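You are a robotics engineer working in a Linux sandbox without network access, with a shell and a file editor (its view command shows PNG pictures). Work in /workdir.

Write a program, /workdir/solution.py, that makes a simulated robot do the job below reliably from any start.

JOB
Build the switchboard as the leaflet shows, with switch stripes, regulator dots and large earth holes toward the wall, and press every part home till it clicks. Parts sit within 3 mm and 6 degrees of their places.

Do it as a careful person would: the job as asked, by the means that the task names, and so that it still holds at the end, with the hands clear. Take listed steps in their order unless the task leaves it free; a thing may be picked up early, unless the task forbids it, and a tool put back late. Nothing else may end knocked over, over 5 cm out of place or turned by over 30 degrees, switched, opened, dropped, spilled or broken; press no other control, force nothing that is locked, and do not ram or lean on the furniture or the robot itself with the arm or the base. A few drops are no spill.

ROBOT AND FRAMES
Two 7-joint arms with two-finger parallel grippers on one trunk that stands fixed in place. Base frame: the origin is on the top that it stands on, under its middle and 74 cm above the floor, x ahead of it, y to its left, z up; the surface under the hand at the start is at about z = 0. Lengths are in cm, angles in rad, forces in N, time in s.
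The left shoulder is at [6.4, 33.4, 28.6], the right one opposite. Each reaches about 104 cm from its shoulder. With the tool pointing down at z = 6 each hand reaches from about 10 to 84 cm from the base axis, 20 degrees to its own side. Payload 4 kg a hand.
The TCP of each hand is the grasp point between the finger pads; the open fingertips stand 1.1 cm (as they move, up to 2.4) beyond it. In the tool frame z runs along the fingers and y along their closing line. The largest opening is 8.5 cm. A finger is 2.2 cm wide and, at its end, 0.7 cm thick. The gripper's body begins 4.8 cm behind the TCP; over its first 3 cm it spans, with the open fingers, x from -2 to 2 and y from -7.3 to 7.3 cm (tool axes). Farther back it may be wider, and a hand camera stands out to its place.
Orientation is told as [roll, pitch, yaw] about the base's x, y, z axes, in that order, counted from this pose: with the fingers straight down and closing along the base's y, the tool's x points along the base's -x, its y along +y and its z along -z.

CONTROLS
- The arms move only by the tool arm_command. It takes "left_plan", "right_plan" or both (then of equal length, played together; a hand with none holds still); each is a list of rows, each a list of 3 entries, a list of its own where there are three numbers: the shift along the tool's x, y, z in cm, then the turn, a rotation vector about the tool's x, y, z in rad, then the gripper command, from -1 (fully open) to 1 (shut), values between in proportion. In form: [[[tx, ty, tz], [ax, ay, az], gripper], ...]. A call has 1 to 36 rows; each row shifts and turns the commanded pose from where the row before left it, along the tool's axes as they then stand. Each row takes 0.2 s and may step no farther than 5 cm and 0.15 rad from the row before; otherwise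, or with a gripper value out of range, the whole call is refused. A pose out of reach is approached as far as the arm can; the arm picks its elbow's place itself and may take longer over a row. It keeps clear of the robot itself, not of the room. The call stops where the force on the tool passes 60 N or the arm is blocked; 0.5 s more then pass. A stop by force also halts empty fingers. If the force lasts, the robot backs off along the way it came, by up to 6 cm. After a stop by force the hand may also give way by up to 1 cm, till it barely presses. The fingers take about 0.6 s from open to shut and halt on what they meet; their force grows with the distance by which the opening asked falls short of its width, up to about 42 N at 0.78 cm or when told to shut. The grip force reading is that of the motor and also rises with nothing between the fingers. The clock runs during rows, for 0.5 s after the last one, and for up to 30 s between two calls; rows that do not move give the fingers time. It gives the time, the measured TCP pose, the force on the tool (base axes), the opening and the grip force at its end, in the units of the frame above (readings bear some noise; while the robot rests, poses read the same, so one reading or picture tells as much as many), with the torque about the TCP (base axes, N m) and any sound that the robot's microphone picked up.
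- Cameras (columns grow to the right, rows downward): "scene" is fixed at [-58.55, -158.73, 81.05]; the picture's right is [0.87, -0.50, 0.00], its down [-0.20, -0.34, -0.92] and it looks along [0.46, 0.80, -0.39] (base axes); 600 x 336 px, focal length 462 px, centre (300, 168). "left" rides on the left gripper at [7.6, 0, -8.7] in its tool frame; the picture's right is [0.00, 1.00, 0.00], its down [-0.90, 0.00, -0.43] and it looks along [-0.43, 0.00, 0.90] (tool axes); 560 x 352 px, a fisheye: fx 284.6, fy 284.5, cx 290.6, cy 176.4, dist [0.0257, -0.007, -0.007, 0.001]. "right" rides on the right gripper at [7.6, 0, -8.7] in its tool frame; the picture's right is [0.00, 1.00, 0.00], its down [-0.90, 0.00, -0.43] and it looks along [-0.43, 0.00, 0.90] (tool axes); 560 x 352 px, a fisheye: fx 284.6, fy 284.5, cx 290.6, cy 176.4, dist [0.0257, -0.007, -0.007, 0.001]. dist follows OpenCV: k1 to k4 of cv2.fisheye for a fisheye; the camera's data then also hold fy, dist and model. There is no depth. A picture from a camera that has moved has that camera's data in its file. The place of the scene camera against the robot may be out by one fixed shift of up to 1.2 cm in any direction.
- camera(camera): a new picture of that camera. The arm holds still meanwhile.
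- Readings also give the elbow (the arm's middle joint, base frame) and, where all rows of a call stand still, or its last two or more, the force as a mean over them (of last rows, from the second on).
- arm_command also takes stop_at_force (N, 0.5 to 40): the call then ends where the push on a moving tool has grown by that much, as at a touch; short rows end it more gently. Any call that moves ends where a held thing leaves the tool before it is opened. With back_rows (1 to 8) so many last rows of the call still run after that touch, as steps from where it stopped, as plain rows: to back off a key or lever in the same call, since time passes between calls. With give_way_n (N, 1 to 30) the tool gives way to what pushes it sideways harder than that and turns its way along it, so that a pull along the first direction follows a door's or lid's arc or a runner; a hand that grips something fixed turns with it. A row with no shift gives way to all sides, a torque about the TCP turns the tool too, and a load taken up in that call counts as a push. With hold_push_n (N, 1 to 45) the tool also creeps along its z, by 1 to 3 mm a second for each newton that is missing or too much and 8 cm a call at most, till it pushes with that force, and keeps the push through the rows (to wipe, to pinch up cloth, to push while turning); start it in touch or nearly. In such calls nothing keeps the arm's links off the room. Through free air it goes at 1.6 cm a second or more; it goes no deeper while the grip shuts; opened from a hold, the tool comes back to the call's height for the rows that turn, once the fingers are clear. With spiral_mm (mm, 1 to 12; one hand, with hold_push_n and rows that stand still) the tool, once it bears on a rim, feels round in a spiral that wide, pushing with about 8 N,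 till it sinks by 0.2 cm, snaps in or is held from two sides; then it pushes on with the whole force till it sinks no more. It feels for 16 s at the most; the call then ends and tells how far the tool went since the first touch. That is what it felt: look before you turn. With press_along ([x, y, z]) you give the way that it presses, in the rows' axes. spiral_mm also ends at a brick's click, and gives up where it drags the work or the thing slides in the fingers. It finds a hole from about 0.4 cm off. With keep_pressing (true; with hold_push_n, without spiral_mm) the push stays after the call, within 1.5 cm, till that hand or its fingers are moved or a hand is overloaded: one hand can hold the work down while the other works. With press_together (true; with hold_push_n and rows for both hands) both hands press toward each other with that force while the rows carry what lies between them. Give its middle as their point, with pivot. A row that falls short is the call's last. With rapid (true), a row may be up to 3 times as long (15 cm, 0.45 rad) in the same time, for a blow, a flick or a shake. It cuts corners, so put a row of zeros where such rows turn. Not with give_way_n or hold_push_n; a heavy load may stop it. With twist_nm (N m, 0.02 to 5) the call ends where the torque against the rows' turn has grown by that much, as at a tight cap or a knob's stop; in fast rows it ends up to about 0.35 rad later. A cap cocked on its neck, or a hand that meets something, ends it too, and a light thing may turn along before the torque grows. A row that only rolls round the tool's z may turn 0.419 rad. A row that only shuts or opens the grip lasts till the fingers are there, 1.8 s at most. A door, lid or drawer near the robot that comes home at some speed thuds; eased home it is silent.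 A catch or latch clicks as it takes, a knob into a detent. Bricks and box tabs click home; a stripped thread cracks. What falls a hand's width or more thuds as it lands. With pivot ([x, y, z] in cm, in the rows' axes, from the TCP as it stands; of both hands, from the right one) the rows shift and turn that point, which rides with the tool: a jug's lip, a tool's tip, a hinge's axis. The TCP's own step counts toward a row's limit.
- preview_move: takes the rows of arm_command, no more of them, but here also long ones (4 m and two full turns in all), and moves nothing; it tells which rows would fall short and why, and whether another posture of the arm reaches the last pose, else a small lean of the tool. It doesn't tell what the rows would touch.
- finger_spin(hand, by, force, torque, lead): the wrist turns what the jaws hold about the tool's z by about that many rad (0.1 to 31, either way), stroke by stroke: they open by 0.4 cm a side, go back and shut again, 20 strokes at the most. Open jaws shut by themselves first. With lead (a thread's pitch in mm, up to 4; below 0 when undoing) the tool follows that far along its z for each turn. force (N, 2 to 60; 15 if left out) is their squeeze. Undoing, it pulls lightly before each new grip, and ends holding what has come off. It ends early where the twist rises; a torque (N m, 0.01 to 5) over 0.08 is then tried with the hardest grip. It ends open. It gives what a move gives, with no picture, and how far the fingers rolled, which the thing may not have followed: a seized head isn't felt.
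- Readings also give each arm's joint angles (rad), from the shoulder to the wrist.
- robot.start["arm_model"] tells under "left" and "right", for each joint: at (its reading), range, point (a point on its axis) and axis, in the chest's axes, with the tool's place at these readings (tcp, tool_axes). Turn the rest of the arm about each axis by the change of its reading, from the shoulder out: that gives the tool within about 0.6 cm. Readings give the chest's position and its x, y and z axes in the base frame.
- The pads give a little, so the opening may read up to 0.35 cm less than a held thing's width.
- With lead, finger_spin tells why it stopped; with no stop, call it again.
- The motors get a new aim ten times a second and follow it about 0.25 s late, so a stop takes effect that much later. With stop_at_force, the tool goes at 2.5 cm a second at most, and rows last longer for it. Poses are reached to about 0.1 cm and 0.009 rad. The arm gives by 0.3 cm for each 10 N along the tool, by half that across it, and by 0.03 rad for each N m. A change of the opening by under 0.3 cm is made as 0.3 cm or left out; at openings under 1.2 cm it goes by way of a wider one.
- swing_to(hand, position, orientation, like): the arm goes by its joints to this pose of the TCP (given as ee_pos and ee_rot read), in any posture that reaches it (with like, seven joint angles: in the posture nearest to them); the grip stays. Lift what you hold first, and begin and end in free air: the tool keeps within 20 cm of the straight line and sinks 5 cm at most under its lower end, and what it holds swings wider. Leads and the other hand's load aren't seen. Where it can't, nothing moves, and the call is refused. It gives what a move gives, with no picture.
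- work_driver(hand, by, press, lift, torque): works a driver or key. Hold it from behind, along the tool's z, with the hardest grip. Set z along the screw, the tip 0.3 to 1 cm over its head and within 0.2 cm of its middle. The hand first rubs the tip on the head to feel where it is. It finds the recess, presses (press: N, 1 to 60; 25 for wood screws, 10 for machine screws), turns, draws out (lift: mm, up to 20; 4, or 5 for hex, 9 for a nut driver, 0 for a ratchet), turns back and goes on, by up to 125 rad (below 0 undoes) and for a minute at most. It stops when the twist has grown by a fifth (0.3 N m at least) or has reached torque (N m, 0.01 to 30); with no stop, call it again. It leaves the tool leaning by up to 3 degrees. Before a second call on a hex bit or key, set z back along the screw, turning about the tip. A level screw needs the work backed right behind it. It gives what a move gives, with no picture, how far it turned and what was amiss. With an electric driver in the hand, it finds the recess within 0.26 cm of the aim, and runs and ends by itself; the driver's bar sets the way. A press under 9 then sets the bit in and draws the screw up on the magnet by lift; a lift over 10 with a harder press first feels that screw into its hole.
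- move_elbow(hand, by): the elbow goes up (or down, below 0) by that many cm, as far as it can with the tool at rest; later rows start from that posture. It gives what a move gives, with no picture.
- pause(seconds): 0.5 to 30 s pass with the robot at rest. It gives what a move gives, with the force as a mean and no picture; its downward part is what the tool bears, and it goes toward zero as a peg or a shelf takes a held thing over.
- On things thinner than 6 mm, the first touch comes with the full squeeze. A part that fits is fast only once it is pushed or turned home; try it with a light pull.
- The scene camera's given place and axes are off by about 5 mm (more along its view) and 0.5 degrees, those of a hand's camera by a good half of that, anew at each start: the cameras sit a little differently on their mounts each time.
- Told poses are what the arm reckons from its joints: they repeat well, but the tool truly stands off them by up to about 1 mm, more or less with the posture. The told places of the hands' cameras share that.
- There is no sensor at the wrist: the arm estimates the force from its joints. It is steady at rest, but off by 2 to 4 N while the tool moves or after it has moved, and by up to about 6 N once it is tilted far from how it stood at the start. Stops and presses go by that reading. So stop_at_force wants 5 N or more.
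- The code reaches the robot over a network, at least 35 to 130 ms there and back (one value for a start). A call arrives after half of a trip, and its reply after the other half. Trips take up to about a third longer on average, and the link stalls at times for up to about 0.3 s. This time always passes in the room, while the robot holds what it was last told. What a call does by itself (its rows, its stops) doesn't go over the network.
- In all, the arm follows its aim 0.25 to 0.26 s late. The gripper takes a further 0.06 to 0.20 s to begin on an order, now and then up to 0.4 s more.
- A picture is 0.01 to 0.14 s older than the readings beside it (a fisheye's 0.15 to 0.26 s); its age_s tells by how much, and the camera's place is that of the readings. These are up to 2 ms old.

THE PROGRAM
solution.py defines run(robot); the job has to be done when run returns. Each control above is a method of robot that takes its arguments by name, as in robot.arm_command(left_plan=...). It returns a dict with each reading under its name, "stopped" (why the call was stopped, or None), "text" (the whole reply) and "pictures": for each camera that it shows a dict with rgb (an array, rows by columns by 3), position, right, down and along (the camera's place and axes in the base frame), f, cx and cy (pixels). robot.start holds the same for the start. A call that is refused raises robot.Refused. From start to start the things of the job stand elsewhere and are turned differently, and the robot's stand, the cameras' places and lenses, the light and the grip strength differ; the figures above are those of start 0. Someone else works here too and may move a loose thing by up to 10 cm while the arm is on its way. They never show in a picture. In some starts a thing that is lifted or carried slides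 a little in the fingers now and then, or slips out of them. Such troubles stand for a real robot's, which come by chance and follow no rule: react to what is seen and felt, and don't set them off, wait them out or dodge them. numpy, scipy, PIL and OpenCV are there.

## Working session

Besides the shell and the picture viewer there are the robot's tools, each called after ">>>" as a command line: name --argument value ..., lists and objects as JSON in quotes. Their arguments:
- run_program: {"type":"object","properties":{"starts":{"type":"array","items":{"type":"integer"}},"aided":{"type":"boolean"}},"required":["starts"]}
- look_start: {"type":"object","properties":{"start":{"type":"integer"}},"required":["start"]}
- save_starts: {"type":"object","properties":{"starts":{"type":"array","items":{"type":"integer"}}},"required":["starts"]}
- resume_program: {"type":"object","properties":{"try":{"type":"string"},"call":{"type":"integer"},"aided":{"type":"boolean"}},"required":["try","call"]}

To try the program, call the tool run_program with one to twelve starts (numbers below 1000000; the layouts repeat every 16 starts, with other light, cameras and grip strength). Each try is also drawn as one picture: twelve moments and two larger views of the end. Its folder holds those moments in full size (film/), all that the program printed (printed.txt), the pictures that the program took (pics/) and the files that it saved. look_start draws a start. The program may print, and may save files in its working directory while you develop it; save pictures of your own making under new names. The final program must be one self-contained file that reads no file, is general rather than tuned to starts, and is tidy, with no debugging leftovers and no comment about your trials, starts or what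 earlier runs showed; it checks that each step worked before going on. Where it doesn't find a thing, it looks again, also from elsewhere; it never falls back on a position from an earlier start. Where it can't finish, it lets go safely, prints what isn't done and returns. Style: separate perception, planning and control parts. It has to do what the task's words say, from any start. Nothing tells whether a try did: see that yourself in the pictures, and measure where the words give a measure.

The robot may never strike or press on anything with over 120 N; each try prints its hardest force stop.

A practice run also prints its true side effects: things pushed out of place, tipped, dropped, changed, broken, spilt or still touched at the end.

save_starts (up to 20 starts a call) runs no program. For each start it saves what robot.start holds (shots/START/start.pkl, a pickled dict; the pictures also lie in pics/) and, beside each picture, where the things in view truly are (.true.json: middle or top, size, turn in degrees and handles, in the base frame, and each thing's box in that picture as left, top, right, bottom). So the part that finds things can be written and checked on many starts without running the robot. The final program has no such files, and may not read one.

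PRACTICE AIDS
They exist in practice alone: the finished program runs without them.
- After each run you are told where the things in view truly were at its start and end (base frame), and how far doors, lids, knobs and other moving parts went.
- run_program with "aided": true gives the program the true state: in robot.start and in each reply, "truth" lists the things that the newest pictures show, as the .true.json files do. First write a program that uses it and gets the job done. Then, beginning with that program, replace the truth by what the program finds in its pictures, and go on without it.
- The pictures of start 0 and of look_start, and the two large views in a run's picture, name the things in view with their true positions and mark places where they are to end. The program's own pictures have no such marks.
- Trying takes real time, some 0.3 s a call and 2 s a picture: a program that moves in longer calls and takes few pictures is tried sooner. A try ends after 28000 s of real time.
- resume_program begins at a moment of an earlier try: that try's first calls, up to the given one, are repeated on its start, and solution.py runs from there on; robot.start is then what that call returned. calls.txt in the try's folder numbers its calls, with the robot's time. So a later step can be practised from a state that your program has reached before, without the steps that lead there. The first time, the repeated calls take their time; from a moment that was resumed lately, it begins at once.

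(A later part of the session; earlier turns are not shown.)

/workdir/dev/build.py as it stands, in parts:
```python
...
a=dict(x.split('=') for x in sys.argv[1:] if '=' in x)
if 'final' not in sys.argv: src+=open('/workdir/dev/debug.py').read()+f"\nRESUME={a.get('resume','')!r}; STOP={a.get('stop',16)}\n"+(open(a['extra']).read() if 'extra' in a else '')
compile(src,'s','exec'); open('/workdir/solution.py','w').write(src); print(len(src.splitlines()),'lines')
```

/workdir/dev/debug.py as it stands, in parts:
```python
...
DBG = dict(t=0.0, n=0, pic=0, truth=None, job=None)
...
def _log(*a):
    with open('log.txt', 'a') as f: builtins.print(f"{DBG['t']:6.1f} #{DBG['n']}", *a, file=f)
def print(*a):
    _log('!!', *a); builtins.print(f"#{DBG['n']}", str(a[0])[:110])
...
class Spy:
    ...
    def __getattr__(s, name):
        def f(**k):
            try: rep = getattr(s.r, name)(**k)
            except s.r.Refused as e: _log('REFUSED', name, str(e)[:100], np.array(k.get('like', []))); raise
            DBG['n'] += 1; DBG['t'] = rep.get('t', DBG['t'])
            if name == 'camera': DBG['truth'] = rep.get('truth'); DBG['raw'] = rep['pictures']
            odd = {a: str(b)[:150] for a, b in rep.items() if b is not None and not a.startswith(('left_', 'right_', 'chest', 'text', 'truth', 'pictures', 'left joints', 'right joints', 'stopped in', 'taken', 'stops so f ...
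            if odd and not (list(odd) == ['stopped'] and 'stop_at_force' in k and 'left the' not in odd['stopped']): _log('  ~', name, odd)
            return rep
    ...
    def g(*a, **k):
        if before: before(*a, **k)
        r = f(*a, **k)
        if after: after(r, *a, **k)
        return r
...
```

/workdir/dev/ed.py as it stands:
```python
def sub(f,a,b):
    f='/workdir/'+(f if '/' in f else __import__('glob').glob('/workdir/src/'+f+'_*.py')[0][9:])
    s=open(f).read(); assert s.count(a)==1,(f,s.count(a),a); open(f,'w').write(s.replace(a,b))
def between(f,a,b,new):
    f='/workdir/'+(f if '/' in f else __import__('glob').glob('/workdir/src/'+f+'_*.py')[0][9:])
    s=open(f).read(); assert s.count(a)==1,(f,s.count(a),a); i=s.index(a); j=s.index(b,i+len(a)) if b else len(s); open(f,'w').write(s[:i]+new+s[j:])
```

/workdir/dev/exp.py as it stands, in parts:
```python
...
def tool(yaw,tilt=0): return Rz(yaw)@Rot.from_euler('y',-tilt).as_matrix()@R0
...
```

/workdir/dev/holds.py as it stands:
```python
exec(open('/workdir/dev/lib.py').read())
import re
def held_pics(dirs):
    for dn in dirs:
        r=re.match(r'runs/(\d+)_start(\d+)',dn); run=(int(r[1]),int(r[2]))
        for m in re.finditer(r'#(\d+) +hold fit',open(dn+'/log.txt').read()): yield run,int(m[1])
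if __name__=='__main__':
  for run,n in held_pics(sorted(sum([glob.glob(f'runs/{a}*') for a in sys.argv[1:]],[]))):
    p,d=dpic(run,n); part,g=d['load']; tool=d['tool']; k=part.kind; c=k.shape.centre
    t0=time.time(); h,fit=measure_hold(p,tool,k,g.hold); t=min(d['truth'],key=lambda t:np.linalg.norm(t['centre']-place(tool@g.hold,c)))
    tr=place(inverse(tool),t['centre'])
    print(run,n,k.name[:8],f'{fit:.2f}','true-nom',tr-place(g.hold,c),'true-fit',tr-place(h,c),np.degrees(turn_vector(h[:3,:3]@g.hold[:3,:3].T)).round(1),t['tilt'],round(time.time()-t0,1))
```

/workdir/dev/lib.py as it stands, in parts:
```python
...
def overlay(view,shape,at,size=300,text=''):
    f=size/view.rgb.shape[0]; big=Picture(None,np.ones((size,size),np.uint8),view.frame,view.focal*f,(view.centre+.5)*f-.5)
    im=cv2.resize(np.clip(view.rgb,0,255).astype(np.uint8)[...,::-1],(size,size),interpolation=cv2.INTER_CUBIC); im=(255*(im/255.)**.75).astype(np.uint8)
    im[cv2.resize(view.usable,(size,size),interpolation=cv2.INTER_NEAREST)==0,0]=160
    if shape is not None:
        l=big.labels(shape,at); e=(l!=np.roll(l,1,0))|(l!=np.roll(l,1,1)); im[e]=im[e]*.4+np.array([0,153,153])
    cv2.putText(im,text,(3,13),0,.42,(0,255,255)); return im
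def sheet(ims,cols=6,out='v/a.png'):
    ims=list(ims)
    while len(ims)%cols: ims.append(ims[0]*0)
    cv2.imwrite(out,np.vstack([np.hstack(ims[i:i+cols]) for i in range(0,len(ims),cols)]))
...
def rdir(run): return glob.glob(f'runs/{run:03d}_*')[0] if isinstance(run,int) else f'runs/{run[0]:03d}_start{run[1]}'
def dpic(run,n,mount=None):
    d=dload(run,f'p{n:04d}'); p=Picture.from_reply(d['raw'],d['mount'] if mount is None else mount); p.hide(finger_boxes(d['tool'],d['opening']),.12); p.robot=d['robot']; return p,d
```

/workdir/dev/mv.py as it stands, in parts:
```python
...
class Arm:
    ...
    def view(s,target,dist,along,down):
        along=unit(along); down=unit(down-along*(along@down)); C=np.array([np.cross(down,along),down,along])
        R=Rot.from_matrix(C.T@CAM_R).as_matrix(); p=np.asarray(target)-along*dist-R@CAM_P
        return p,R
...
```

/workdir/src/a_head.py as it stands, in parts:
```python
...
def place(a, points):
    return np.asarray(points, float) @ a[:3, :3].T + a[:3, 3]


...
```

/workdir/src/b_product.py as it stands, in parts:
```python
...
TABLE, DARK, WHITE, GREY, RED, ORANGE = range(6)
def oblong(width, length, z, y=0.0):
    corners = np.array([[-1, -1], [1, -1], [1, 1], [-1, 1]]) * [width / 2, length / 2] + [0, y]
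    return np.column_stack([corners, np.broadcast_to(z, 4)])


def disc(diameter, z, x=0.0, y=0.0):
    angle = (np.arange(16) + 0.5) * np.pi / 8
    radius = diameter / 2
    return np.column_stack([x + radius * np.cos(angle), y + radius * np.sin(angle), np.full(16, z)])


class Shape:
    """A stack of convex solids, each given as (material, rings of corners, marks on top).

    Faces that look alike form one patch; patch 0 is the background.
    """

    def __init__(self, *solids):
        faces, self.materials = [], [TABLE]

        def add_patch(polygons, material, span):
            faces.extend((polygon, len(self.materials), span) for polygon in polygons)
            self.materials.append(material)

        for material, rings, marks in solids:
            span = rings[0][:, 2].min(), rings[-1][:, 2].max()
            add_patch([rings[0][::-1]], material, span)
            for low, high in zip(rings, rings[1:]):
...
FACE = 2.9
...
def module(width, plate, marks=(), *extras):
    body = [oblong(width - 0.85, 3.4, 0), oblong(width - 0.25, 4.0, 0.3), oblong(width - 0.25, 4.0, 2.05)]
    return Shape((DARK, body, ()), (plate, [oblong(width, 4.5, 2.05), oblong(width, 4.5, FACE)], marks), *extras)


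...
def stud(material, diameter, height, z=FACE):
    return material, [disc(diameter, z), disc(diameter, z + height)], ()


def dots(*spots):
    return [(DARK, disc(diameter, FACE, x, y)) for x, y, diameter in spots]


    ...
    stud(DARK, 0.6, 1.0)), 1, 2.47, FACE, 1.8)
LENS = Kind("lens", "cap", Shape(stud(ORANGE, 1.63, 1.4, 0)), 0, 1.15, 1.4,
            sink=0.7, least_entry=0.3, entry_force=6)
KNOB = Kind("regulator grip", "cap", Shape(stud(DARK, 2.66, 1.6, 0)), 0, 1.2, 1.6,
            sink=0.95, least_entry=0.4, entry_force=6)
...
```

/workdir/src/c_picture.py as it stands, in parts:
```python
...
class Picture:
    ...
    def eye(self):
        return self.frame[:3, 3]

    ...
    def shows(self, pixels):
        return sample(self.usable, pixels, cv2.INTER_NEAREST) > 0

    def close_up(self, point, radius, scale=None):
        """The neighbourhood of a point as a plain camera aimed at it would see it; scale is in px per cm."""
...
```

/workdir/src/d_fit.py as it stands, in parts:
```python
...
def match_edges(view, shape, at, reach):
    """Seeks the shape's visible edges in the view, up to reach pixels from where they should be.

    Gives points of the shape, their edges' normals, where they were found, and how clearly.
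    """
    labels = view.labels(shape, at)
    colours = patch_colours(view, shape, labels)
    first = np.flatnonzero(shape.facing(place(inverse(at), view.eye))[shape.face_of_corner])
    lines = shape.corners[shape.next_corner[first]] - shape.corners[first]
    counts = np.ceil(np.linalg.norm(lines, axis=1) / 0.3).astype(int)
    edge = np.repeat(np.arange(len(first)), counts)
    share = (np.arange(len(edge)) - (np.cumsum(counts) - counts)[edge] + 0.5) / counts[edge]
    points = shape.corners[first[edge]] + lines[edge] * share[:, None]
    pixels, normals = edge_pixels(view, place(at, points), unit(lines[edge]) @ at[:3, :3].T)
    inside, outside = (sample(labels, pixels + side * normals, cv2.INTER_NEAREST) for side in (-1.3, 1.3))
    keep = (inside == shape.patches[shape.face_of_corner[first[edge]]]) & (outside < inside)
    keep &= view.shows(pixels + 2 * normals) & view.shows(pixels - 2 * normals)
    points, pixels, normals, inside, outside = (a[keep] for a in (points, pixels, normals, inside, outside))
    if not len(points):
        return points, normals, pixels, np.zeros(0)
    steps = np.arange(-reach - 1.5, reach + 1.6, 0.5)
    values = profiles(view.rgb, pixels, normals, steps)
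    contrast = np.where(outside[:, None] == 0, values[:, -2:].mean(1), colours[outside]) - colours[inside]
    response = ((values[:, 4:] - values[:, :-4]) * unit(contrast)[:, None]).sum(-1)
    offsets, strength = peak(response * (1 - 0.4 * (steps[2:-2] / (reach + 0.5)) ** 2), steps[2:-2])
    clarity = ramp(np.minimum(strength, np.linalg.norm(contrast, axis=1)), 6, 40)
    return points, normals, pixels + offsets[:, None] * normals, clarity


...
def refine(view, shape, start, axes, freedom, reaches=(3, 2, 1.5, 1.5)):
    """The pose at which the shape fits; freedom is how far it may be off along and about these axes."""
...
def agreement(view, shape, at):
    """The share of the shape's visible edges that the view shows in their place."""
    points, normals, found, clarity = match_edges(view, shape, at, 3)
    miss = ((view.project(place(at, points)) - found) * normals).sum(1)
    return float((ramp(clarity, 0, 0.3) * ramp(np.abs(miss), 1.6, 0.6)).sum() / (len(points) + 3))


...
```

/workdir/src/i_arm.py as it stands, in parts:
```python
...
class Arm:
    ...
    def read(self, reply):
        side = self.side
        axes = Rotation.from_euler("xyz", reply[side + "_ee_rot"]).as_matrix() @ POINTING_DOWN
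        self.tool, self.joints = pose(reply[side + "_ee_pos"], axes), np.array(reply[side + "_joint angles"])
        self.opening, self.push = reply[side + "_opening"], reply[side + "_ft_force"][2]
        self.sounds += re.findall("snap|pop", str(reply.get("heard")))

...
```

```bash
cd /workdir && cat > /tmp/e.py <<'EOF'
exec(open('/workdir/dev/ed.py').read())
sub('dev/debug.py',"""            DBG['n'] += 1; DBG['t'] = rep.get('t', DBG['t'])
""","""            DBG['n'] += 1; DBG['t'] = rep.get('t', DBG['t'])
            if DBG['t'] > 2600: _log('TIME LIMIT'); builtins.print('TIME LIMIT'); raise SystemExit
""")
sub('b',"""    return Shape((DARK, body, ()), (plate, [oblong(width, 4.5, 2.05), oblong(width, 4.5, FACE)], marks), *extras)""",
"""    return Shape((DARK, body, ()), (plate, [oblong(width, 4.5, 2.05), oblong(width - 0.1, 4.38, FACE)], marks), *extras)""")
EOF
python /tmp/e.py; python dev/holds.py 016 | awk '{print}' | cut -c1-150 | head -120; ls shots/0/pics; python - <<'EOF'
import json
print(json.dumps(json.load(open('/workdir/shots/3/pics/000_scene.true.json')))[:2500])
EOF
```

```text
(16, 0) 80 white sw 0.76 true-nom [ 0.   -0.01 -0.09] true-fit [ 0.03 -0.09 -0.13] [-0.1 -0.3  0.3] 0 0.1
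(16, 0) 135 white sw 0.73 true-nom [-0.02  0.07  0.02] true-fit [ 0.03  0.1  -0.09] [-0.2  1.4  0.1] 0 0.1
(16, 0) 179 white sw 0.76 true-nom [-0.15 -0.05  0.14] true-fit [-0.07 -0.1   0.01] [-0.1 -0.3 -0.2] 1 0.1
(16, 0) 194 white sw 0.92 true-nom [-0.1   0.02  0.01] true-fit [-0.01 -0.06 -0.08] [-0.   0.9  0.1] 0 0.1
(16, 0) 220 white sw 0.64 true-nom [ 0.04  0.02 -0.  ] true-fit [-0.05 -0.05  0.03] [-0.1  0.8  0.1] 86 0.1
(16, 0) 235 white sw 0.90 true-nom [-0.02 -0.   -0.03] true-fit [ 0.04 -0.09 -0.06] [ 0.  -0.4  0.3] 0 0.1
(16, 0) 249 white sw 0.86 true-nom [ 0.02 -0.01  0.05] true-fit [ 0.03 -0.1  -0.04] [0.1 1.1 0.1] 0 0.1
(16, 0) 278 blank 0.57 true-nom [-0.15 -0.04  0.  ] true-fit [-0.14  0.01  0.04] [-0.  -2.1 -0.1] 86 0.1
(16, 0) 295 blank 0.86 true-nom [ 0.15 -0.01 -0.24] true-fit [ 0.15  0.02 -0.13] [-0.2 -0.7  0.2] 0 0.1
(16, 0) 311 blank 0.86 true-nom [-0.    0.03 -0.02] true-fit [ 0.07  0.07 -0.06] [-0.  -1.8  0.1] 0 0.1
(16, 0) 336 white sw 0.65 true-nom [-0.11  0.02 -0.06] true-fit [-0.13  0.05  0.14] [-0.2  0.3  0. ] 86 0.1
(16, 0) 369 white sw 0.82 true-nom [ 0.19  0.02 -0.12] true-fit [ 0.14  0.07 -0.05] [-0.1 -0.2  0.1] 0 0.1
(16, 0) 385 white sw 0.86 true-nom [-0.09  0.02 -0.01] true-fit [ 0.08  0.09 -0.1 ] [ 0.1  0.9 -0.2] 0 0.1
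(16, 0) 416 white sw 0.60 true-nom [-0.02 -0.02 -0.02] true-fit [-0.08  0.02  0.05] [-0.1  0.   0.4] 86 0.1
(16, 0) 434 white sw 0.83 true-nom [ 0.12 -0.05 -0.07] true-fit [ 0.09 -0.05 -0.02] [-0.1 -0.   0.4] 0 0.1
(16, 0) 449 white sw 0.87 true-nom [-0.02  0.04  0.  ] true-fit [ 0.12  0.09 -0.07] [ 0.   1.9 -0.1] 0 0.1
(16, 0) 481 regulato 0.71 true-nom [-0.01 -0.1   0.01] true-fit [-0.01 -0.06  0.04] [0.2 0.5 0.2] 1 0.2
(16, 0) 506 outlet 0.81 true-nom [0.08 0.07 0.04] true-fit [-0.04  0.07  0.07] [0.4 0.7 0.3] 0 0.1
(16, 0) 531 red swit 0.81 true-nom [0.04 0.09 0.19] true-fit [ 0.24  0.08 -0.04] [-0.1 -1.3  0.2] 2 0.1
(16, 0) 546 red swit 0.90 true-nom [-0.04  0.1  -0.01] true-fit [ 0.03  0.12 -0.09] [ 0.1  1.3 -0. ] 0 0.1
(16, 0) 572 indicato 0.84 true-nom [-0.03  0.02 -0.07] true-fit [ 0.03  0.04 -0.03] [-0.1 -0.4  0.2] 0 0.1
(16, 0) 587 indicato 0.81 true-nom [-0.03  0.09  0.11] true-fit [ 0.    0.13 -0.01] [-0.2  1.   0.2] 0 0.1
(16, 0) 618 blank 0.86 true-nom [-0.    0.06 -0.14] true-fit [ 0.04  0.05 -0.07] [ 0.1 -0.6 -0.2] 0 0.1
(16, 0) 633 blank 0.73 true-nom [-0.02  0.11  0.06] true-fit [-0.01  0.15 -0.  ] [-0.2  1.2  0.1] 0 0.1
(16, 0) 659 red swit 0.81 true-nom [-0.01 -0.05  0.1 ] true-fit [ 0.02 -0.04  0.  ] [-0.4  0.6  0.2] 1 0.1
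(16, 0) 673 red swit 0.62 true-nom [-0.08  0.03  0.52] true-fit [-0.47  0.13  0.36] [-0.3  7.3  0.1] 1 0.1
(16, 0) 680 red swit 0.63 true-nom [-0.49  0.19  0.28] true-fit [-0.47  0.16  0.3 ] [ 0.1 -0.8  0.1] 1 0.1
(16, 0) 687 red swit 0.63 true-nom [-0.39  0.09  0.36] true-fit [-0.37  0.11  0.35] [ 0.1 -1.7 -0.1] 1 0.1
(16, 0) 694 red swit 0.70 true-nom [-0.38  0.13  0.34] true-fit [-0.11  0.08  0.08] [-0.1 -4.1  0.1] 1 0.1
(16, 0) 701 red swit 0.66 true-nom [-0.38  0.17  0.29] true-fit [-0.26  0.08  0.1 ] [-0.  -2.1  0.2] 1 0.1
(16, 0) 709 red swit 0.63 true-nom [-0.42  0.13  0.43] true-fit [-0.15  0.05  0.08] [-0.1 -9.7  0.2] 7 0.1
(16, 0) 723 red swit 0.78 true-nom [0.03 0.09 0.3 ] true-fit [0.   0.09 0.04] [-0.2  1.1  0.2] 0 0.1
(16, 0) 752 outlet 0.75 true-nom [-0.06  0.01 -0.1 ] true-fit [-0.16  0.05  0.03] [-0.1 -0.3  0. ] 0 0.1
(16, 0) 766 outlet 0.83 true-nom [ 0.01  0.09 -0.  ] true-fit [-0.01  0.07  0.06] [0.4 0.8 0.5] 0 0.1
(16, 1) 82 white sw 0.78 true-nom [ 0.15 -0.13 -0.08] true-fit [ 0.1  -0.15 -0.01] [0.  0.1 0.2] 1 0.1
(16, 1) 97 white sw 0.80 true-nom [-0.04 -0.01  0.06] true-fit [ 0.06 -0.02 -0.06] [0.1 1.2 0. ] 0 0.1
(16, 1) 124 white sw 0.83 true-nom [-0.02 -0.02 -0.03] true-fit [ 0.07 -0.07 -0.03] [ 0.2 -0.5  0. ] 0 0.1
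(16, 1) 139 white sw 0.80 true-nom [0.04 0.04 0.01] true-fit [ 0.09  0.05 -0.04] [-0.2  1.  -0.1] 0 0.1
(16, 1) 165 white sw 0.54 true-nom [-0.   -0.03  0.06] true-fit [-0.06 -0.04  0.1 ] [ 0.  -1.2  0.1] 2 0.1
(16, 1) 179 white sw 0.80 true-nom [0.   0.01 0.06] true-fit [ 0.02  0.   -0.03] [-0.2  0.4  0.3] 0 0.1
(16, 1) 211 blank 0.85 true-nom [0.03 0.03 0.03] true-fit [ 0.01  0.02 -0.06] [-0.   2.3  0.1] 3 0.1
(16, 1) 226 blank 0.70 true-nom [-0.03  0.02  0.01] true-fit [-0.03  0.03 -0.06] [ 0.  -1.6 -0.1] 0 0.1
(16, 1) 252 white sw 0.70 true-nom [0.04 0.08 0.07] true-fit [-0.01  0.03  0.08] [-0.4 -0.2  0. ] 85 0.1
(16, 1) 269 white sw 0.79 true-nom [ 0.03 -0.15  0.02] true-fit [ 0.11 -0.17  0.04] [-0.1  2.1  0.1] 3 0.1
(16, 1) 284 white sw 0.75 true-nom [0.04 0.05 0.09] true-fit [ 0.07  0.07 -0.06] [-0.1  1.4 -0. ] 0 0.1
(16, 1) 309 white sw 0.62 true-nom [-0.04 -0.08  0.08] true-fit [-0.01 -0.04  0.05] [-0.6 -0.7  0.7] 89 0.1
(16, 1) 325 white sw 0.84 true-nom [-0.01 -0.07 -0.03] true-fit [ 0.09 -0.05 -0.02] [-0.1 -0.5  0.4] 1 0.1
(16, 1) 341 white sw 0.74 true-nom [ 0.03 -0.02  0.11] true-fit [ 0.05 -0.02  0.02] [-0.   1.4 -0.1] 0 0.1
(16, 1) 366 regulato 0.83 true-nom [0.02 0.05 0.04] true-fit [0.07 0.05 0.05] [0.  0.8 0. ] 0 0.1
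(16, 1) 390 outlet 0.80 true-nom [-0.04 -0.03  0.05] true-fit [-0.02 -0.06  0.05] [ 0.4  0.2 -0. ] 0 0.1
(16, 1) 427 red swit 0.80 true-nom [-0.   -0.01  0.01] true-fit [-0.04 -0.04 -0.06] [-0.1 -0.5  0.4] 0 0.1
(16, 1) 442 red swit 0.85 true-nom [ 0.06 -0.03  0.01] true-fit [ 0.06 -0.1  -0.07] [0.1 0.8 0.1] 0 0.1
(16, 1) 469 indicato 0.82 true-nom [ 0.02 -0.01 -0.07] true-fit [-0.22 -0.03 -0.19] [ 0.1 12.3 -0. ] 0 0.1
(16, 1) 485 indicato 0.68 true-nom [-0.04  0.03  0.52] true-fit [-0.05 -0.02  0.1 ] [ 0.  -0.9  0. ] 1 0.1
(16, 1) 492 indicato 0.71 true-nom [-0.37  0.06  0.21] true-fit [-0.01 -0.07  0.03] [  0.5 -10.9  -0.2] 3 0.1
(16, 1) 499 indicato 0.73 true-nom [ 0.01 -0.04 -0.03] true-fit [ 0.01 -0.02  0.02] [ 0.2 -0.7  0. ] 3 0.1
(16, 1) 506 indicato 0.72 true-nom [ 0.05 -0.02 -0.14] true-fit [ 0.02 -0.04 -0.02] [ 0.2 -7.3  0. ] 3 0.1
(16, 1) 513 indicato 0.71 true-nom [ 0.13 -0.07 -0.18] true-fit [ 0.09 -0.07 -0.08] [0.1 0.8 0.1] 3 0.1
(16, 1) 522 indicato 0.73 true-nom [ 0.16 -0.04 -0.27] true-fit [ 0.15 -0.05 -0.13] [ 0.2 -0.2 -0. ] 1 0.1
(16, 1) 537 indicato 0.76 true-nom [ 0.09 -0.03  0.01] true-fit [ 0.08 -0.06  0.  ] [ 0.1 -1.8  0.1] 0 0.1
(16, 1) 566 blank 0.69 true-nom [-0.01 -0.    0.08] true-fit [-0.04 -0.02  0.07] [ 0.3 -0.7 -0.4] 1 0.1
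(16, 1) 580 blank 0.72 true-nom [ 0.12 -0.02 -0.01] true-fit [ 0.09 -0.11 -0.02] [ 0.2 -1.8 -0. ] 0 0.1
(16, 1) 606 red swit 0.79 true-nom [ 0.15  0.01 -0.03] true-fit [ 0.13 -0.04 -0.03] [ 0.3 -0.4  0.9] 87 0.1
(16, 1) 625 red swit 0.73 true-nom [-0.08 -0.03  0.03] true-fit [-0.09 -0.   -0.05] [ 0.3  6.  -0.5] 0 0.1
(16, 1) 640 red swit 0.84 true-nom [ 0.02 -0.04 -0.03] true-fit [ 0.1  -0.02 -0.11] [ 0.2  1.3 -0.1] 0 0.1
(16, 1) 666 outlet 0.77 true-nom [ 0.08 -0.05  0.01] true-fit [ 0.01 -0.07  0.06] [ 0.   1.2 -0.1] 0 0.1
(16, 1) 681 outlet 0.79 true-nom [0.06 0.03 0.24] true-fit [-0.06  0.07  0.09] [-0.5  0.8  0. ] 1 0.1
(16, 1) 705 lens 0.38 true-nom [-0.05  0.01 -0.01] true-fit [-0.08  0.    0.15] [ 0.  29.8 -0. ] 0 0.1
(16, 1) 709 lens 0.47 true-nom [-0.02 -0.01  0.02] true-fit [-0.09 -0.03  0.17] [ 0.1 31.8 -0. ] 0 0.1
(16, 1) 712 lens 0.55 true-nom [-0.17  0.02  0.15] true-fit [-0.15 -0.    0.14] [  0.  -28.9  -0. ] 32 0.1
(16, 1) 715 lens 0.41 true-nom [-0.08 -0.02  0.17] true-fit [-0.18 -0.03  0.32] [ 0.1 31.  -0. ] 3 0.1
(16, 1) 718 lens 0.48 true-nom [-0.17 -0.02  0.32] true-fit [-0.15 -0.03  0.25] [ -0.  -30.5  -0. ] 34 0.1
(16, 1) 721 lens 0.39 true-nom [-0.23 -0.06  0.16] true-fit [-0.21  0.01  0.16] [  0.1 -14.9  -0. ] 4 0.1
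(16, 1) 735 lens 0.38 true-nom [-0.12 -0.01  0.08] true-fit [-0.15 -0.05  0.23] [ 0.  29.1  0. ] 0 0.1
(16, 1) 739 lens 0.38 true-nom [-0.08  0.08  0.1 ] true-fit [-0.14  0.11  0.27] [ 0.1 32.9 -0. ] 0 0.1
(16, 1) 753 lens 0.43 true-nom [-0.03 -0.04 -0.01] true-fit [-0.09 -0.07  0.14] [ 0.  29.9  0. ] 1 0.1
(16, 1) 756 lens 0.47 true-nom [-0.03 -0.02  0.16] true-fit [-0.08 -0.    0.13] [ 0.   1.3 -0. ] 30 0.1
(16, 1) 763 lens 0.48 true-nom [-0.11 -0.    0.03] true-fit [-0.08 -0.01  0.03] [0.  0.1 0. ] 30 0.1
(16, 1) 770 lens 0.47 true-nom [-0.05  0.02  0.08] true-fit [-0.04  0.04  0.08] [ 0.   0.1 -0. ] 30 0.1
(16, 1) 777 lens 0.44 true-nom [-0.03  0.03  0.08] true-fit [-0.01  0.04  0.07] [ 0.  -0.2  0. ] 30 0.1
(16, 1) 785 lens 0.48 true-nom [-0.07  0.05  0.12] true-fit [-0.01 -0.    0.11] [-0.  -3.5 -0. ] 31 0.1
(16, 1) 799 lens 0.43 true-nom [-0.07  0.01  0.  ] true-fit [-0.14 -0.05  0.15] [ 0. 30. -0.] 0 0.1
(16, 1) 802 lens 0.43 true-nom [-0.14 -0.03  0.16] true-fit [-0.12 -0.04  0.15] [ 0.   0.6 -0. ] 30 0.1
(16, 1) 809 lens 0.44 true-nom [-0.06 -0.04  0.11] true-fit [-0.06 -0.06  0.11] [-0.  -0.3  0. ] 30 0.1
(16, 1) 816 lens 0.43 true-nom [-0.06 -0.04  0.2 ] true-fit [-0.1  -0.04  0.17] [-0.   1.1  0. ] 30 0.1
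(16, 1) 823 lens 0.45 true-nom [-0.1  -0.06  0.13] true-fit [-0.1  -0.05  0.11] [-0.   0.7  0. ] 30 0.1
(16, 1) 831 lens 0.50 true-nom [-0.09 -0.04  0.04] true-fit [-0.05 -0.07  0.04] [ 0.1 -3.3 -0. ] 32 0.1
(16, 1) 846 lens 0.37 true-nom [-0.12  0.03  0.05] true-fit [-0.2   0.04  0.2 ] [-0.  30.7  0. ] 0 0.1
(16, 1) 850 lens 0.42 true-nom [-0.06  0.04  0.08] true-fit [-0.15  0.01  0.22] [ 0.1 31.8 -0. ] 0 0.1
(16, 1) 853 lens 0.41 true-nom [-0.1  -0.01  0.24] true-fit [-0.17  0.09  0.26] [-0.1 -2.3  0.1] 32 0.1
(16, 1) 867 lens 0.38 true-nom [-0.09  0.05  0.01] true-fit [-0.16  0.02  0.16] [ 0.  29.7 -0. ] 0 0.1
(16, 1) 871 lens 0.41 true-nom [-0.1  -0.01  0.  ] true-fit [-0.18 -0.05  0.15] [ 0.1 31.3 -0. ] 0 0.1
(16, 1) 874 lens 0.45 true-nom [-0.08 -0.01  0.22] true-fit [-0.06 -0.03  0.21] [-0.  -3.5  0. ] 31 0.1
(16, 1) 889 lens 0.34 true-nom [-0.12  0.05 -0.02] true-fit [-0.11  0.07  0.04] [ -0.  -10.8  -0. ] 0 0.1
(16, 1) 893 lens 0.40 true-nom [-0.13 -0.05 -0.04] true-fit [-0.16 -0.08  0.12] [ 0.1 31.7 -0. ] 0 0.1
(16, 1) 896 lens 0.46 true-nom [-0.03 -0.05  0.16] true-fit [-0.04 -0.09  0.14] [ 0.1 -3.6 -0.1] 32 0.1
(16, 1) 911 lens 0.36 true-nom [-0.05  0.01  0.11] true-fit [-0.2   0.    0.26] [ 0.  28.8 -0. ] 0 0.1
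(16, 1) 915 lens 0.42 true-nom [-0.05 -0.02  0.11] true-fit [-0.18 -0.03  0.25] [ 0.  32.3 -0. ] 0 0.1
(16, 1) 918 lens 0.41 true-nom [-0.08  0.04  0.22] true-fit [-0.08  0.02  0.2 ] [-0.  -2.5  0. ] 32 0.1
(16, 1) 932 lens 0.37 true-nom [-0.09  0.04  0.1 ] true-fit [-0.17  0.    0.24] [ 0.  30.7 -0. ] 0 0.1
(16, 1) 936 lens 0.42 true-nom [-0.12  0.04  0.12] true-fit [-0.24  0.    0.26] [ 0.1 31.9 -0. ] 0 0.1
(16, 1) 939 lens 0.39 true-nom [-0.23  0.03  0.28] true-fit [-0.2   0.11  0.29] [-0.1 -1.8  0. ] 32 0.1
(16, 1) 953 lens 0.40 true-nom [-0.06 -0.02  0.02] true-fit [-0.09 -0.06  0.17] [-0.  29.9  0. ] 0 0.1
(16, 1) 957 lens 0.41 true-nom [-0.03 -0.02 -0.02] true-fit [-0.15 -0.05  0.12] [ 0.1 32.  -0. ] 0 0.1
(16, 1) 960 lens 0.43 true-nom [-0.18 -0.01  0.14] true-fit [-0.16  0.08  0.13] [ -0.1 -26.4   0. ] 32 0.1
(16, 1) 963 lens 0.35 true-nom [-0.06  0.02  0.18] true-fit [-0.15 -0.03  0.15] [ -0.1 -15.3   0. ] 6 0.1
(16, 2) 84 white sw 0.81 true-nom [ 0.15 -0.08 -0.02] true-fit [ 0.15 -0.07 -0.  ] [ 0.2 -0.2  0. ] 1 0.1
(16, 2) 99 white sw 0.74 true-nom [-0.04  0.05  0.05] true-fit [-0.1   0.07 -0.02] [ 0.3  1.4 -0.2] 0 0.1
(16, 2) 125 white sw 0.77 true-nom [-0.06  0.04  0.11] true-fit [-0.05  0.    0.02] [ 0.1 -0.1  0. ] 0 0.1
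(16, 2) 141 white sw 0.82 true-nom [-0.16 -0.    0.1 ] true-fit [-0.07  0.01  0.03] [ 0.4  0.9 -0.3] 0 0.1
(16, 2) 172 white sw 0.78 true-nom [-0.02  0.   -0.03] true-fit [-0.03 -0.05 -0.06] [ 0.2 -0.   0.1] 0 0.1
(16, 2) 191 white sw 0.81 true-nom [-0.15  0.01  0.07] true-fit [-0.04  0.01  0.01] [0.  1.1 0. ] 0 0.1
(16, 2) 220 blank 0.62 true-nom [-0.17  0.05 -0.06] true-fit [-0.2   0.    0.05] [-0.1 -1.3  0.2] 1 0.1
(16, 2) 234 blank 0.67 true-nom [-0.18  0.03 -0.  ] true-fit [-0.11  0.07 -0.02] [ 0.1 -1.2 -0.1] 0 0.1
(16, 2) 260 white sw 0.79 true-nom [-0.05 -0.03 -0.01] true-fit [-0.03 -0.13 -0.03] [0.  0.3 0.3] 1 0.1
(16, 2) 276 white sw 0.84 true-nom [-0.13 -0.01  0.09] true-fit [-0.02  0.02 -0.04] [ 0.3  1.1 -0.4] 0 0.1
(16, 2) 307 white sw 0.63 true-nom [-0.02 -0.    0.06] true-fit [-0.03  0.    0.03] [ 0.1  1.  -0.1] 86 0.1
(16, 2) 322 white sw 0.82 true-nom [-0.07  0.02  0.1 ] true-fit [-0.03 -0.03  0.06] [0.  0.7 0.2] 1 0.1
(16, 2) 339 white sw 0.77 true-nom [-0.03  0.04  0.01] true-fit [ 0.01  0.05 -0.08] [ 0.1  1.5 -0.2] 0 0.1
(16, 2) 370 regulato 0.78 true-nom [-0.12 -0.01 -0.  ] true-fit [-0.08  0.03 -0.  ] [-0.1 -0.7  0.2] 1 0.1
000_left.json
000_left.png
000_left.true.json
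000_right.json
000_right.png
000_right.true.json
000_scene.json
000_scene.png
000_scene.true.json
{"time_s": 0.0, "things": [{"name": "white switch module", "centre": [39.5, -36.0, 1.1], "size": [2.2, 4.5, 3.4], "yaw": 54.0, "tilt": 86, "foot_top_z": [-0.1, 2.3], "box": [294, 171, 314, 192]}, {"name": "white switch module", "centre": [43.3, -47.2, 1.1], "size": [2.2, 4.5, 3.4], "yaw": -127.0, "tilt": 86, "foot_top_z": [-0.1, 2.3], "box": [290, 211, 311, 235]}, {"name": "white switch module", "centre": [31.0, -3.8, 1.1], "size": [2.2, 4.5, 3.4], "yaw": -77.0, "tilt": 86, "foot_top_z": [-0.1, 2.3], "box": [317, 82, 329, 95]}, {"name": "grey blank module", "centre": [16.9, -25.6, 1.1], "size": [2.2, 4.5, 2.9], "yaw": 108.0, "tilt": 86, "foot_top_z": [-0.1, 2.3], "box": [231, 118, 249, 132]}, {"name": "white switch module", "centre": [9.8, -8.1, 1.1], "size": [2.2, 4.5, 3.4], "yaw": -37.0, "tilt": 86, "foot_top_z": [-0.1, 2.3], "box": [239, 70, 256, 85]}, {"name": "white switch module", "centre": [28.1, -17.9, 1.1], "size": [2.2, 4.5, 3.4], "yaw": 70.0, "tilt": 86, "foot_top_z": [-0.1, 2.3], "box": [296, 113, 300, 124]}, {"name": "regulator module", "centre": [59.3, -47.4, 2.0], "size": [4.5, 4.5, 3.9], "yaw": 132.0, "tilt": 0, "foot_top_z": [0.0, 3.9], "box": [355, 235, 384, 263]}, {"name": "outlet module", "centre": [51.8, -53.3, 1.5], "size": [4.5, 4.5, 2.9], "yaw": 91.0, "tilt": 0, "foot_top_z": [0.0, 2.9], "box": [312, 244, 340, 274]}, {"name": "red switch module", "centre": [32.4, -43.1, 1.1], "size": [2.2, 4.5, 3.4], "yaw": -40.0, "tilt": 86, "foot_top_z": [-0.1, 2.3], "box": [253, 184, 275, 204]}, {"name": "indicator module", "centre": [52.9, -11.9, 1.1], "size": [2.2, 4.5, 3.6], "yaw": 86.0, "tilt": 86, "foot_top_z": [-0.1, 2.3], "box": [376, 121, 396, 138]}, {"name":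 "grey blank module", "centre": [45.2, -1.9, 1.1], "size": [2.2, 4.5, 2.9], "yaw": 48.0, "tilt": 86, "foot_top_z": [-0.1, 2.3], "box": [361, 90, 378, 107]}, {"name": "red switch module", "centre": [34.3, 4.6, 1.1], "size": [2.2, 4.5, 3.4], "yaw": 167.0, "tilt": 86, "foot_top_z": [-0.1, 2.3], "box": [333, 66, 349, 82]}, {"name": "outlet module", "centre": [62.6, -57.2, 1.5], "size": [4.5, 4.5, 2.9], "yaw": 94.0, "tilt": 0, "foot_top_z": [0.0, 2.9], "box": [356, 280, 384, 311]}, {"name": "regulator grip", "centre": [31.4, 20.0, 0.8], "size": [2.7, 2.7, 1.6], "yaw": 65.0, "tilt": 0, "foot_top_z": [0.0, 1.6], "box": [345, 38, 354, 47]}, {"name": "orange lens", "centre": [26.0, 1.2, 0.7], "size": [1.7, 1.7, 1.4], "yaw": 48.0, "tilt": 0, "foot_top_z": [0.0, 1.4]}, {"name": "switchboard cove
```

```bash
cd /workdir && grep -h "hold fit" runs/016_start7/log.txt | tail -5 | cut -c1-150; cat > /tmp/v.py <<'EOF'
exec(open('/workdir/dev/lib.py').read())
import re
ims=[]
L=[((16,1),705),((16,1),709),((16,1),712),((16,1),756)]
for run in [(16,7),(16,2)]:
    for m in re.finditer(r'#(\d+) +hold fit.*true (orange|regulator g)',open(rdir(run)+'/log.txt').read()): L.append((run,int(m[1])))
for run,n in L[:9]:
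    p,d=dpic(run,n); part,g=d['load']; tool=d['tool']; k=part.kind; p.usable[:]=1
    v=p.close_up(place(tool@g.hold,k.shape.centre),2.2,30)
    ims+=[overlay(v,None,None,260,f'{run} {n}'),overlay(v,k.shape,tool@g.hold,260,f'nominal {agreement(v,k.shape,tool@g.hold):.2f}')]
sheet(ims,6)
EOF
python /tmp/v.py
```

```text
1276.1 #754   hold fit 0.58 d [ 0.   -0.01 -0.04] rot [-0.  -0.1  0. ] | true regulator g d=[-0.06  0.09 -0.33] yaw 31.0 tilt 17
1283.0 #761   hold fit 0.56 d [ 0.05  0.   -0.01] rot [-0.   0.4 -0. ] | true regulator g d=[-0.02  0.02 -0.28] yaw 31.0 tilt 17
1292.7 #769   hold fit 0.37 d [-0.14  0.05  0.01] rot [  0.  -30.6   0. ] | true regulator g d=[ 0.05 -0.02 -0.25] yaw -14.0 tilt 18
1313.8 #783   hold fit 0.51 d [ 0.01 -0.03  0.1 ] rot [ 0.  -5.1  0. ] | true regulator g d=[ 0.08 -0.02 -0.01] yaw 29.0 tilt 0
1362.1 #816   hold fit 0.83 d [0.01 0.03 0.  ] rot [0.1 0.2 0.2] | true switchboard d=[ 0.07 -0.01  0.07] yaw -45.0 tilt 0
```

View /workdir/v/a.png

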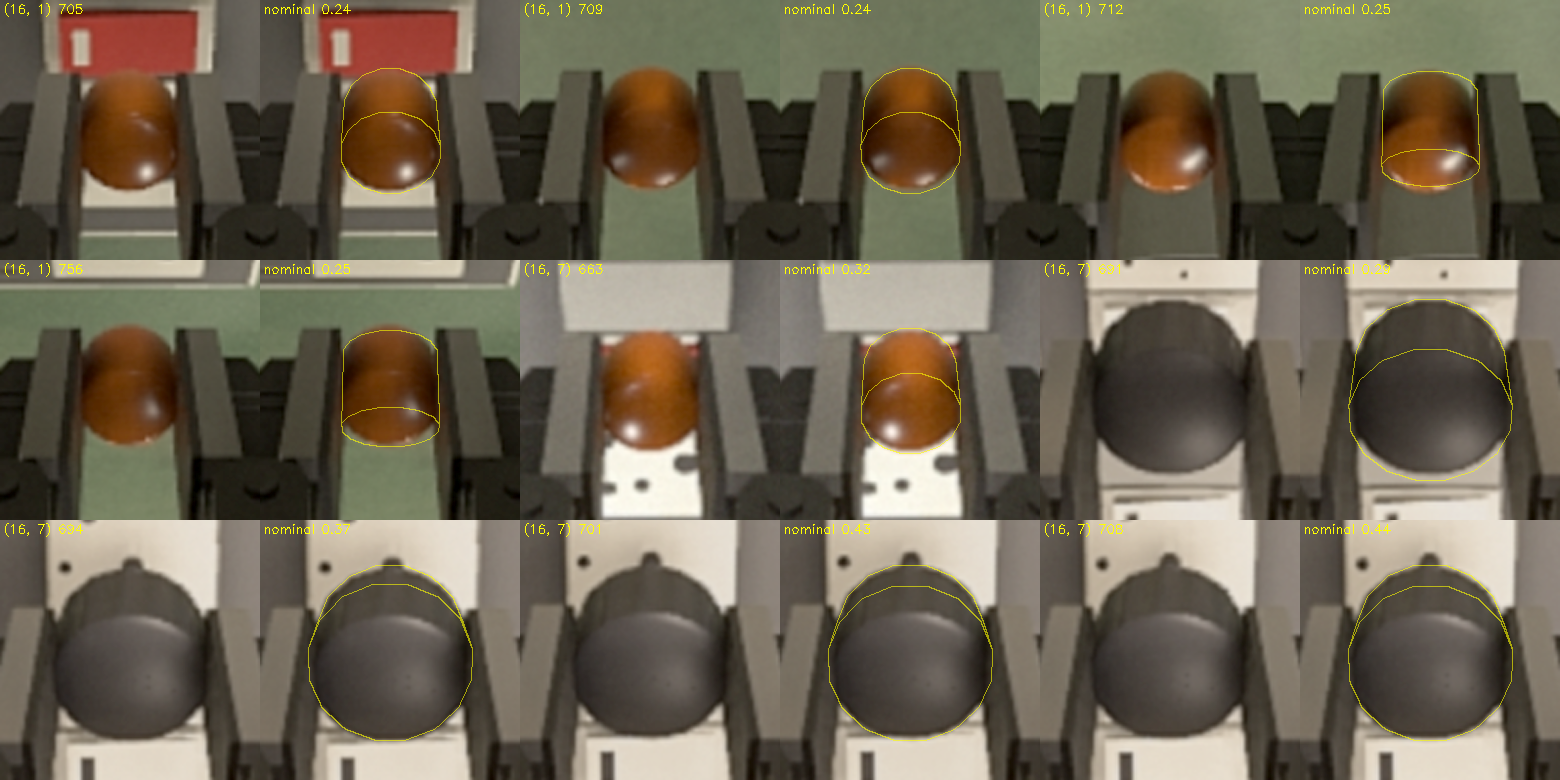

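```bash
cd /workdir && cat > /tmp/e.py <<'EOF'
exec(open('/workdir/dev/ed.py').read())
sub('b',"""    Faces that look alike form one patch; patch 0 is the background.
    \"\"\"

    def __init__(self, *solids):
        faces, self.materials = [], [TABLE]
""","""    Faces that look alike form one patch; patch 0 is the background. A smooth shape has no edges but its outline.
    \"\"\"

    def __init__(self, *solids, smooth=False):
        faces, self.materials, self.smooth = [], [TABLE], smooth
""")
sub('d',"""    keep &= view.shows(pixels + 2 * normals) & view.shows(pixels - 2 * normals)
""","""    keep &= view.shows(pixels + 2 * normals) & view.shows(pixels - 2 * normals) & ~(shape.smooth & (outside > 0))
""")
sub('b',"""def dots(*spots):""","""def cap(material, diameter, shoulder, height):
    profile = [(1, 0), (0.98, shoulder), (0.75, 0.35 * shoulder + 0.65 * height), (0.35, height)]
    return Shape((material, [disc(share * diameter, z) for share, z in profile], ()), smooth=True)


def dots(*spots):""")
sub('b',"Shape(stud(ORANGE, 1.63, 1.4, 0))","cap(ORANGE, 1.72, 1.05, 1.4)")
sub('b',"Shape(stud(DARK, 2.66, 1.6, 0))","cap(DARK, 2.66, 1.3, 1.6)")
EOF
python /tmp/e.py; cat > /tmp/v.py <<'EOF'
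exec(open('/workdir/dev/lib.py').read())
import re
ims=[]
L={LENS:[((16,1),n) for n in (705,709,735,739,753,799,846,850,867)]+[((16,7),663)],KNOB:[((16,7),691),((16,7),783)]}
for k in L:
  P=[]
  for run,n in L[k]:
    p,d=dpic(run,n); part,g=d['load']; tool=d['tool']; p.usable[:]=1
    at=tool@g.hold; at[:3,:3]=np.eye(3) 
    P.append((p.close_up(place(at,k.shape.centre),2.8),at))
  mat=k.shape.materials[1]; H=k.shape.high[2]; D=k.shape.high[0]*2
  for D in ((1.66,1.72,1.78) if k is LENS else (2.58,2.64,2.7)):
    print(k.name,D,[ (sh,round(np.mean([agreement(v,s,refine(v,s,at,np.eye(3),[.05,.05,.03,0,0,0])) for v,at in P]),2)) for sh in (H-.5,H-.4,H-.3,H-.2,H-.1) for s in [cap(mat,D,sh,H)]])
  for v,at in P[:6]:
    a=refine(v,k.shape,at,np.eye(3),[.05,.05,.03,0,0,0]); ims+=[overlay(v,k.shape,a,260,f'{agreement(v,k.shape,a):.2f} {(a-at)[:3,3]}')]
sheet(ims,4)
EOF
python /tmp/v.py | sed 's/np.float64//g'
```

```text
lens 1.66 [((0.8999999999999999), (0.28)), ((0.9999999999999999), (0.29)), ((1.0999999999999999), (0.32)), ((1.2), (0.36)), ((1.2999999999999998), (0.42))]
lens 1.72 [((0.8999999999999999), (0.27)), ((0.9999999999999999), (0.29)), ((1.0999999999999999), (0.33)), ((1.2), (0.38)), ((1.2999999999999998), (0.39))]
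lens 1.78 [((0.8999999999999999), (0.27)), ((0.9999999999999999), (0.31)), ((1.0999999999999999), (0.34)), ((1.2), (0.38)), ((1.2999999999999998), (0.35))]
regulator grip 2.58 [((1.1), (0.44)), ((1.2000000000000002), (0.42)), ((1.3), (0.4)), ((1.4000000000000001), (0.38)), ((1.5), (0.55))]
regulator grip 2.64 [((1.1), (0.42)), ((1.2000000000000002), (0.43)), ((1.3), (0.38)), ((1.4000000000000001), (0.49)), ((1.5), (0.59))]
regulator grip 2.7 [((1.1), (0.35)), ((1.2000000000000002), (0.39)), ((1.3), (0.41)), ((1.4000000000000001), (0.57)), ((1.5), (0.56))]
```

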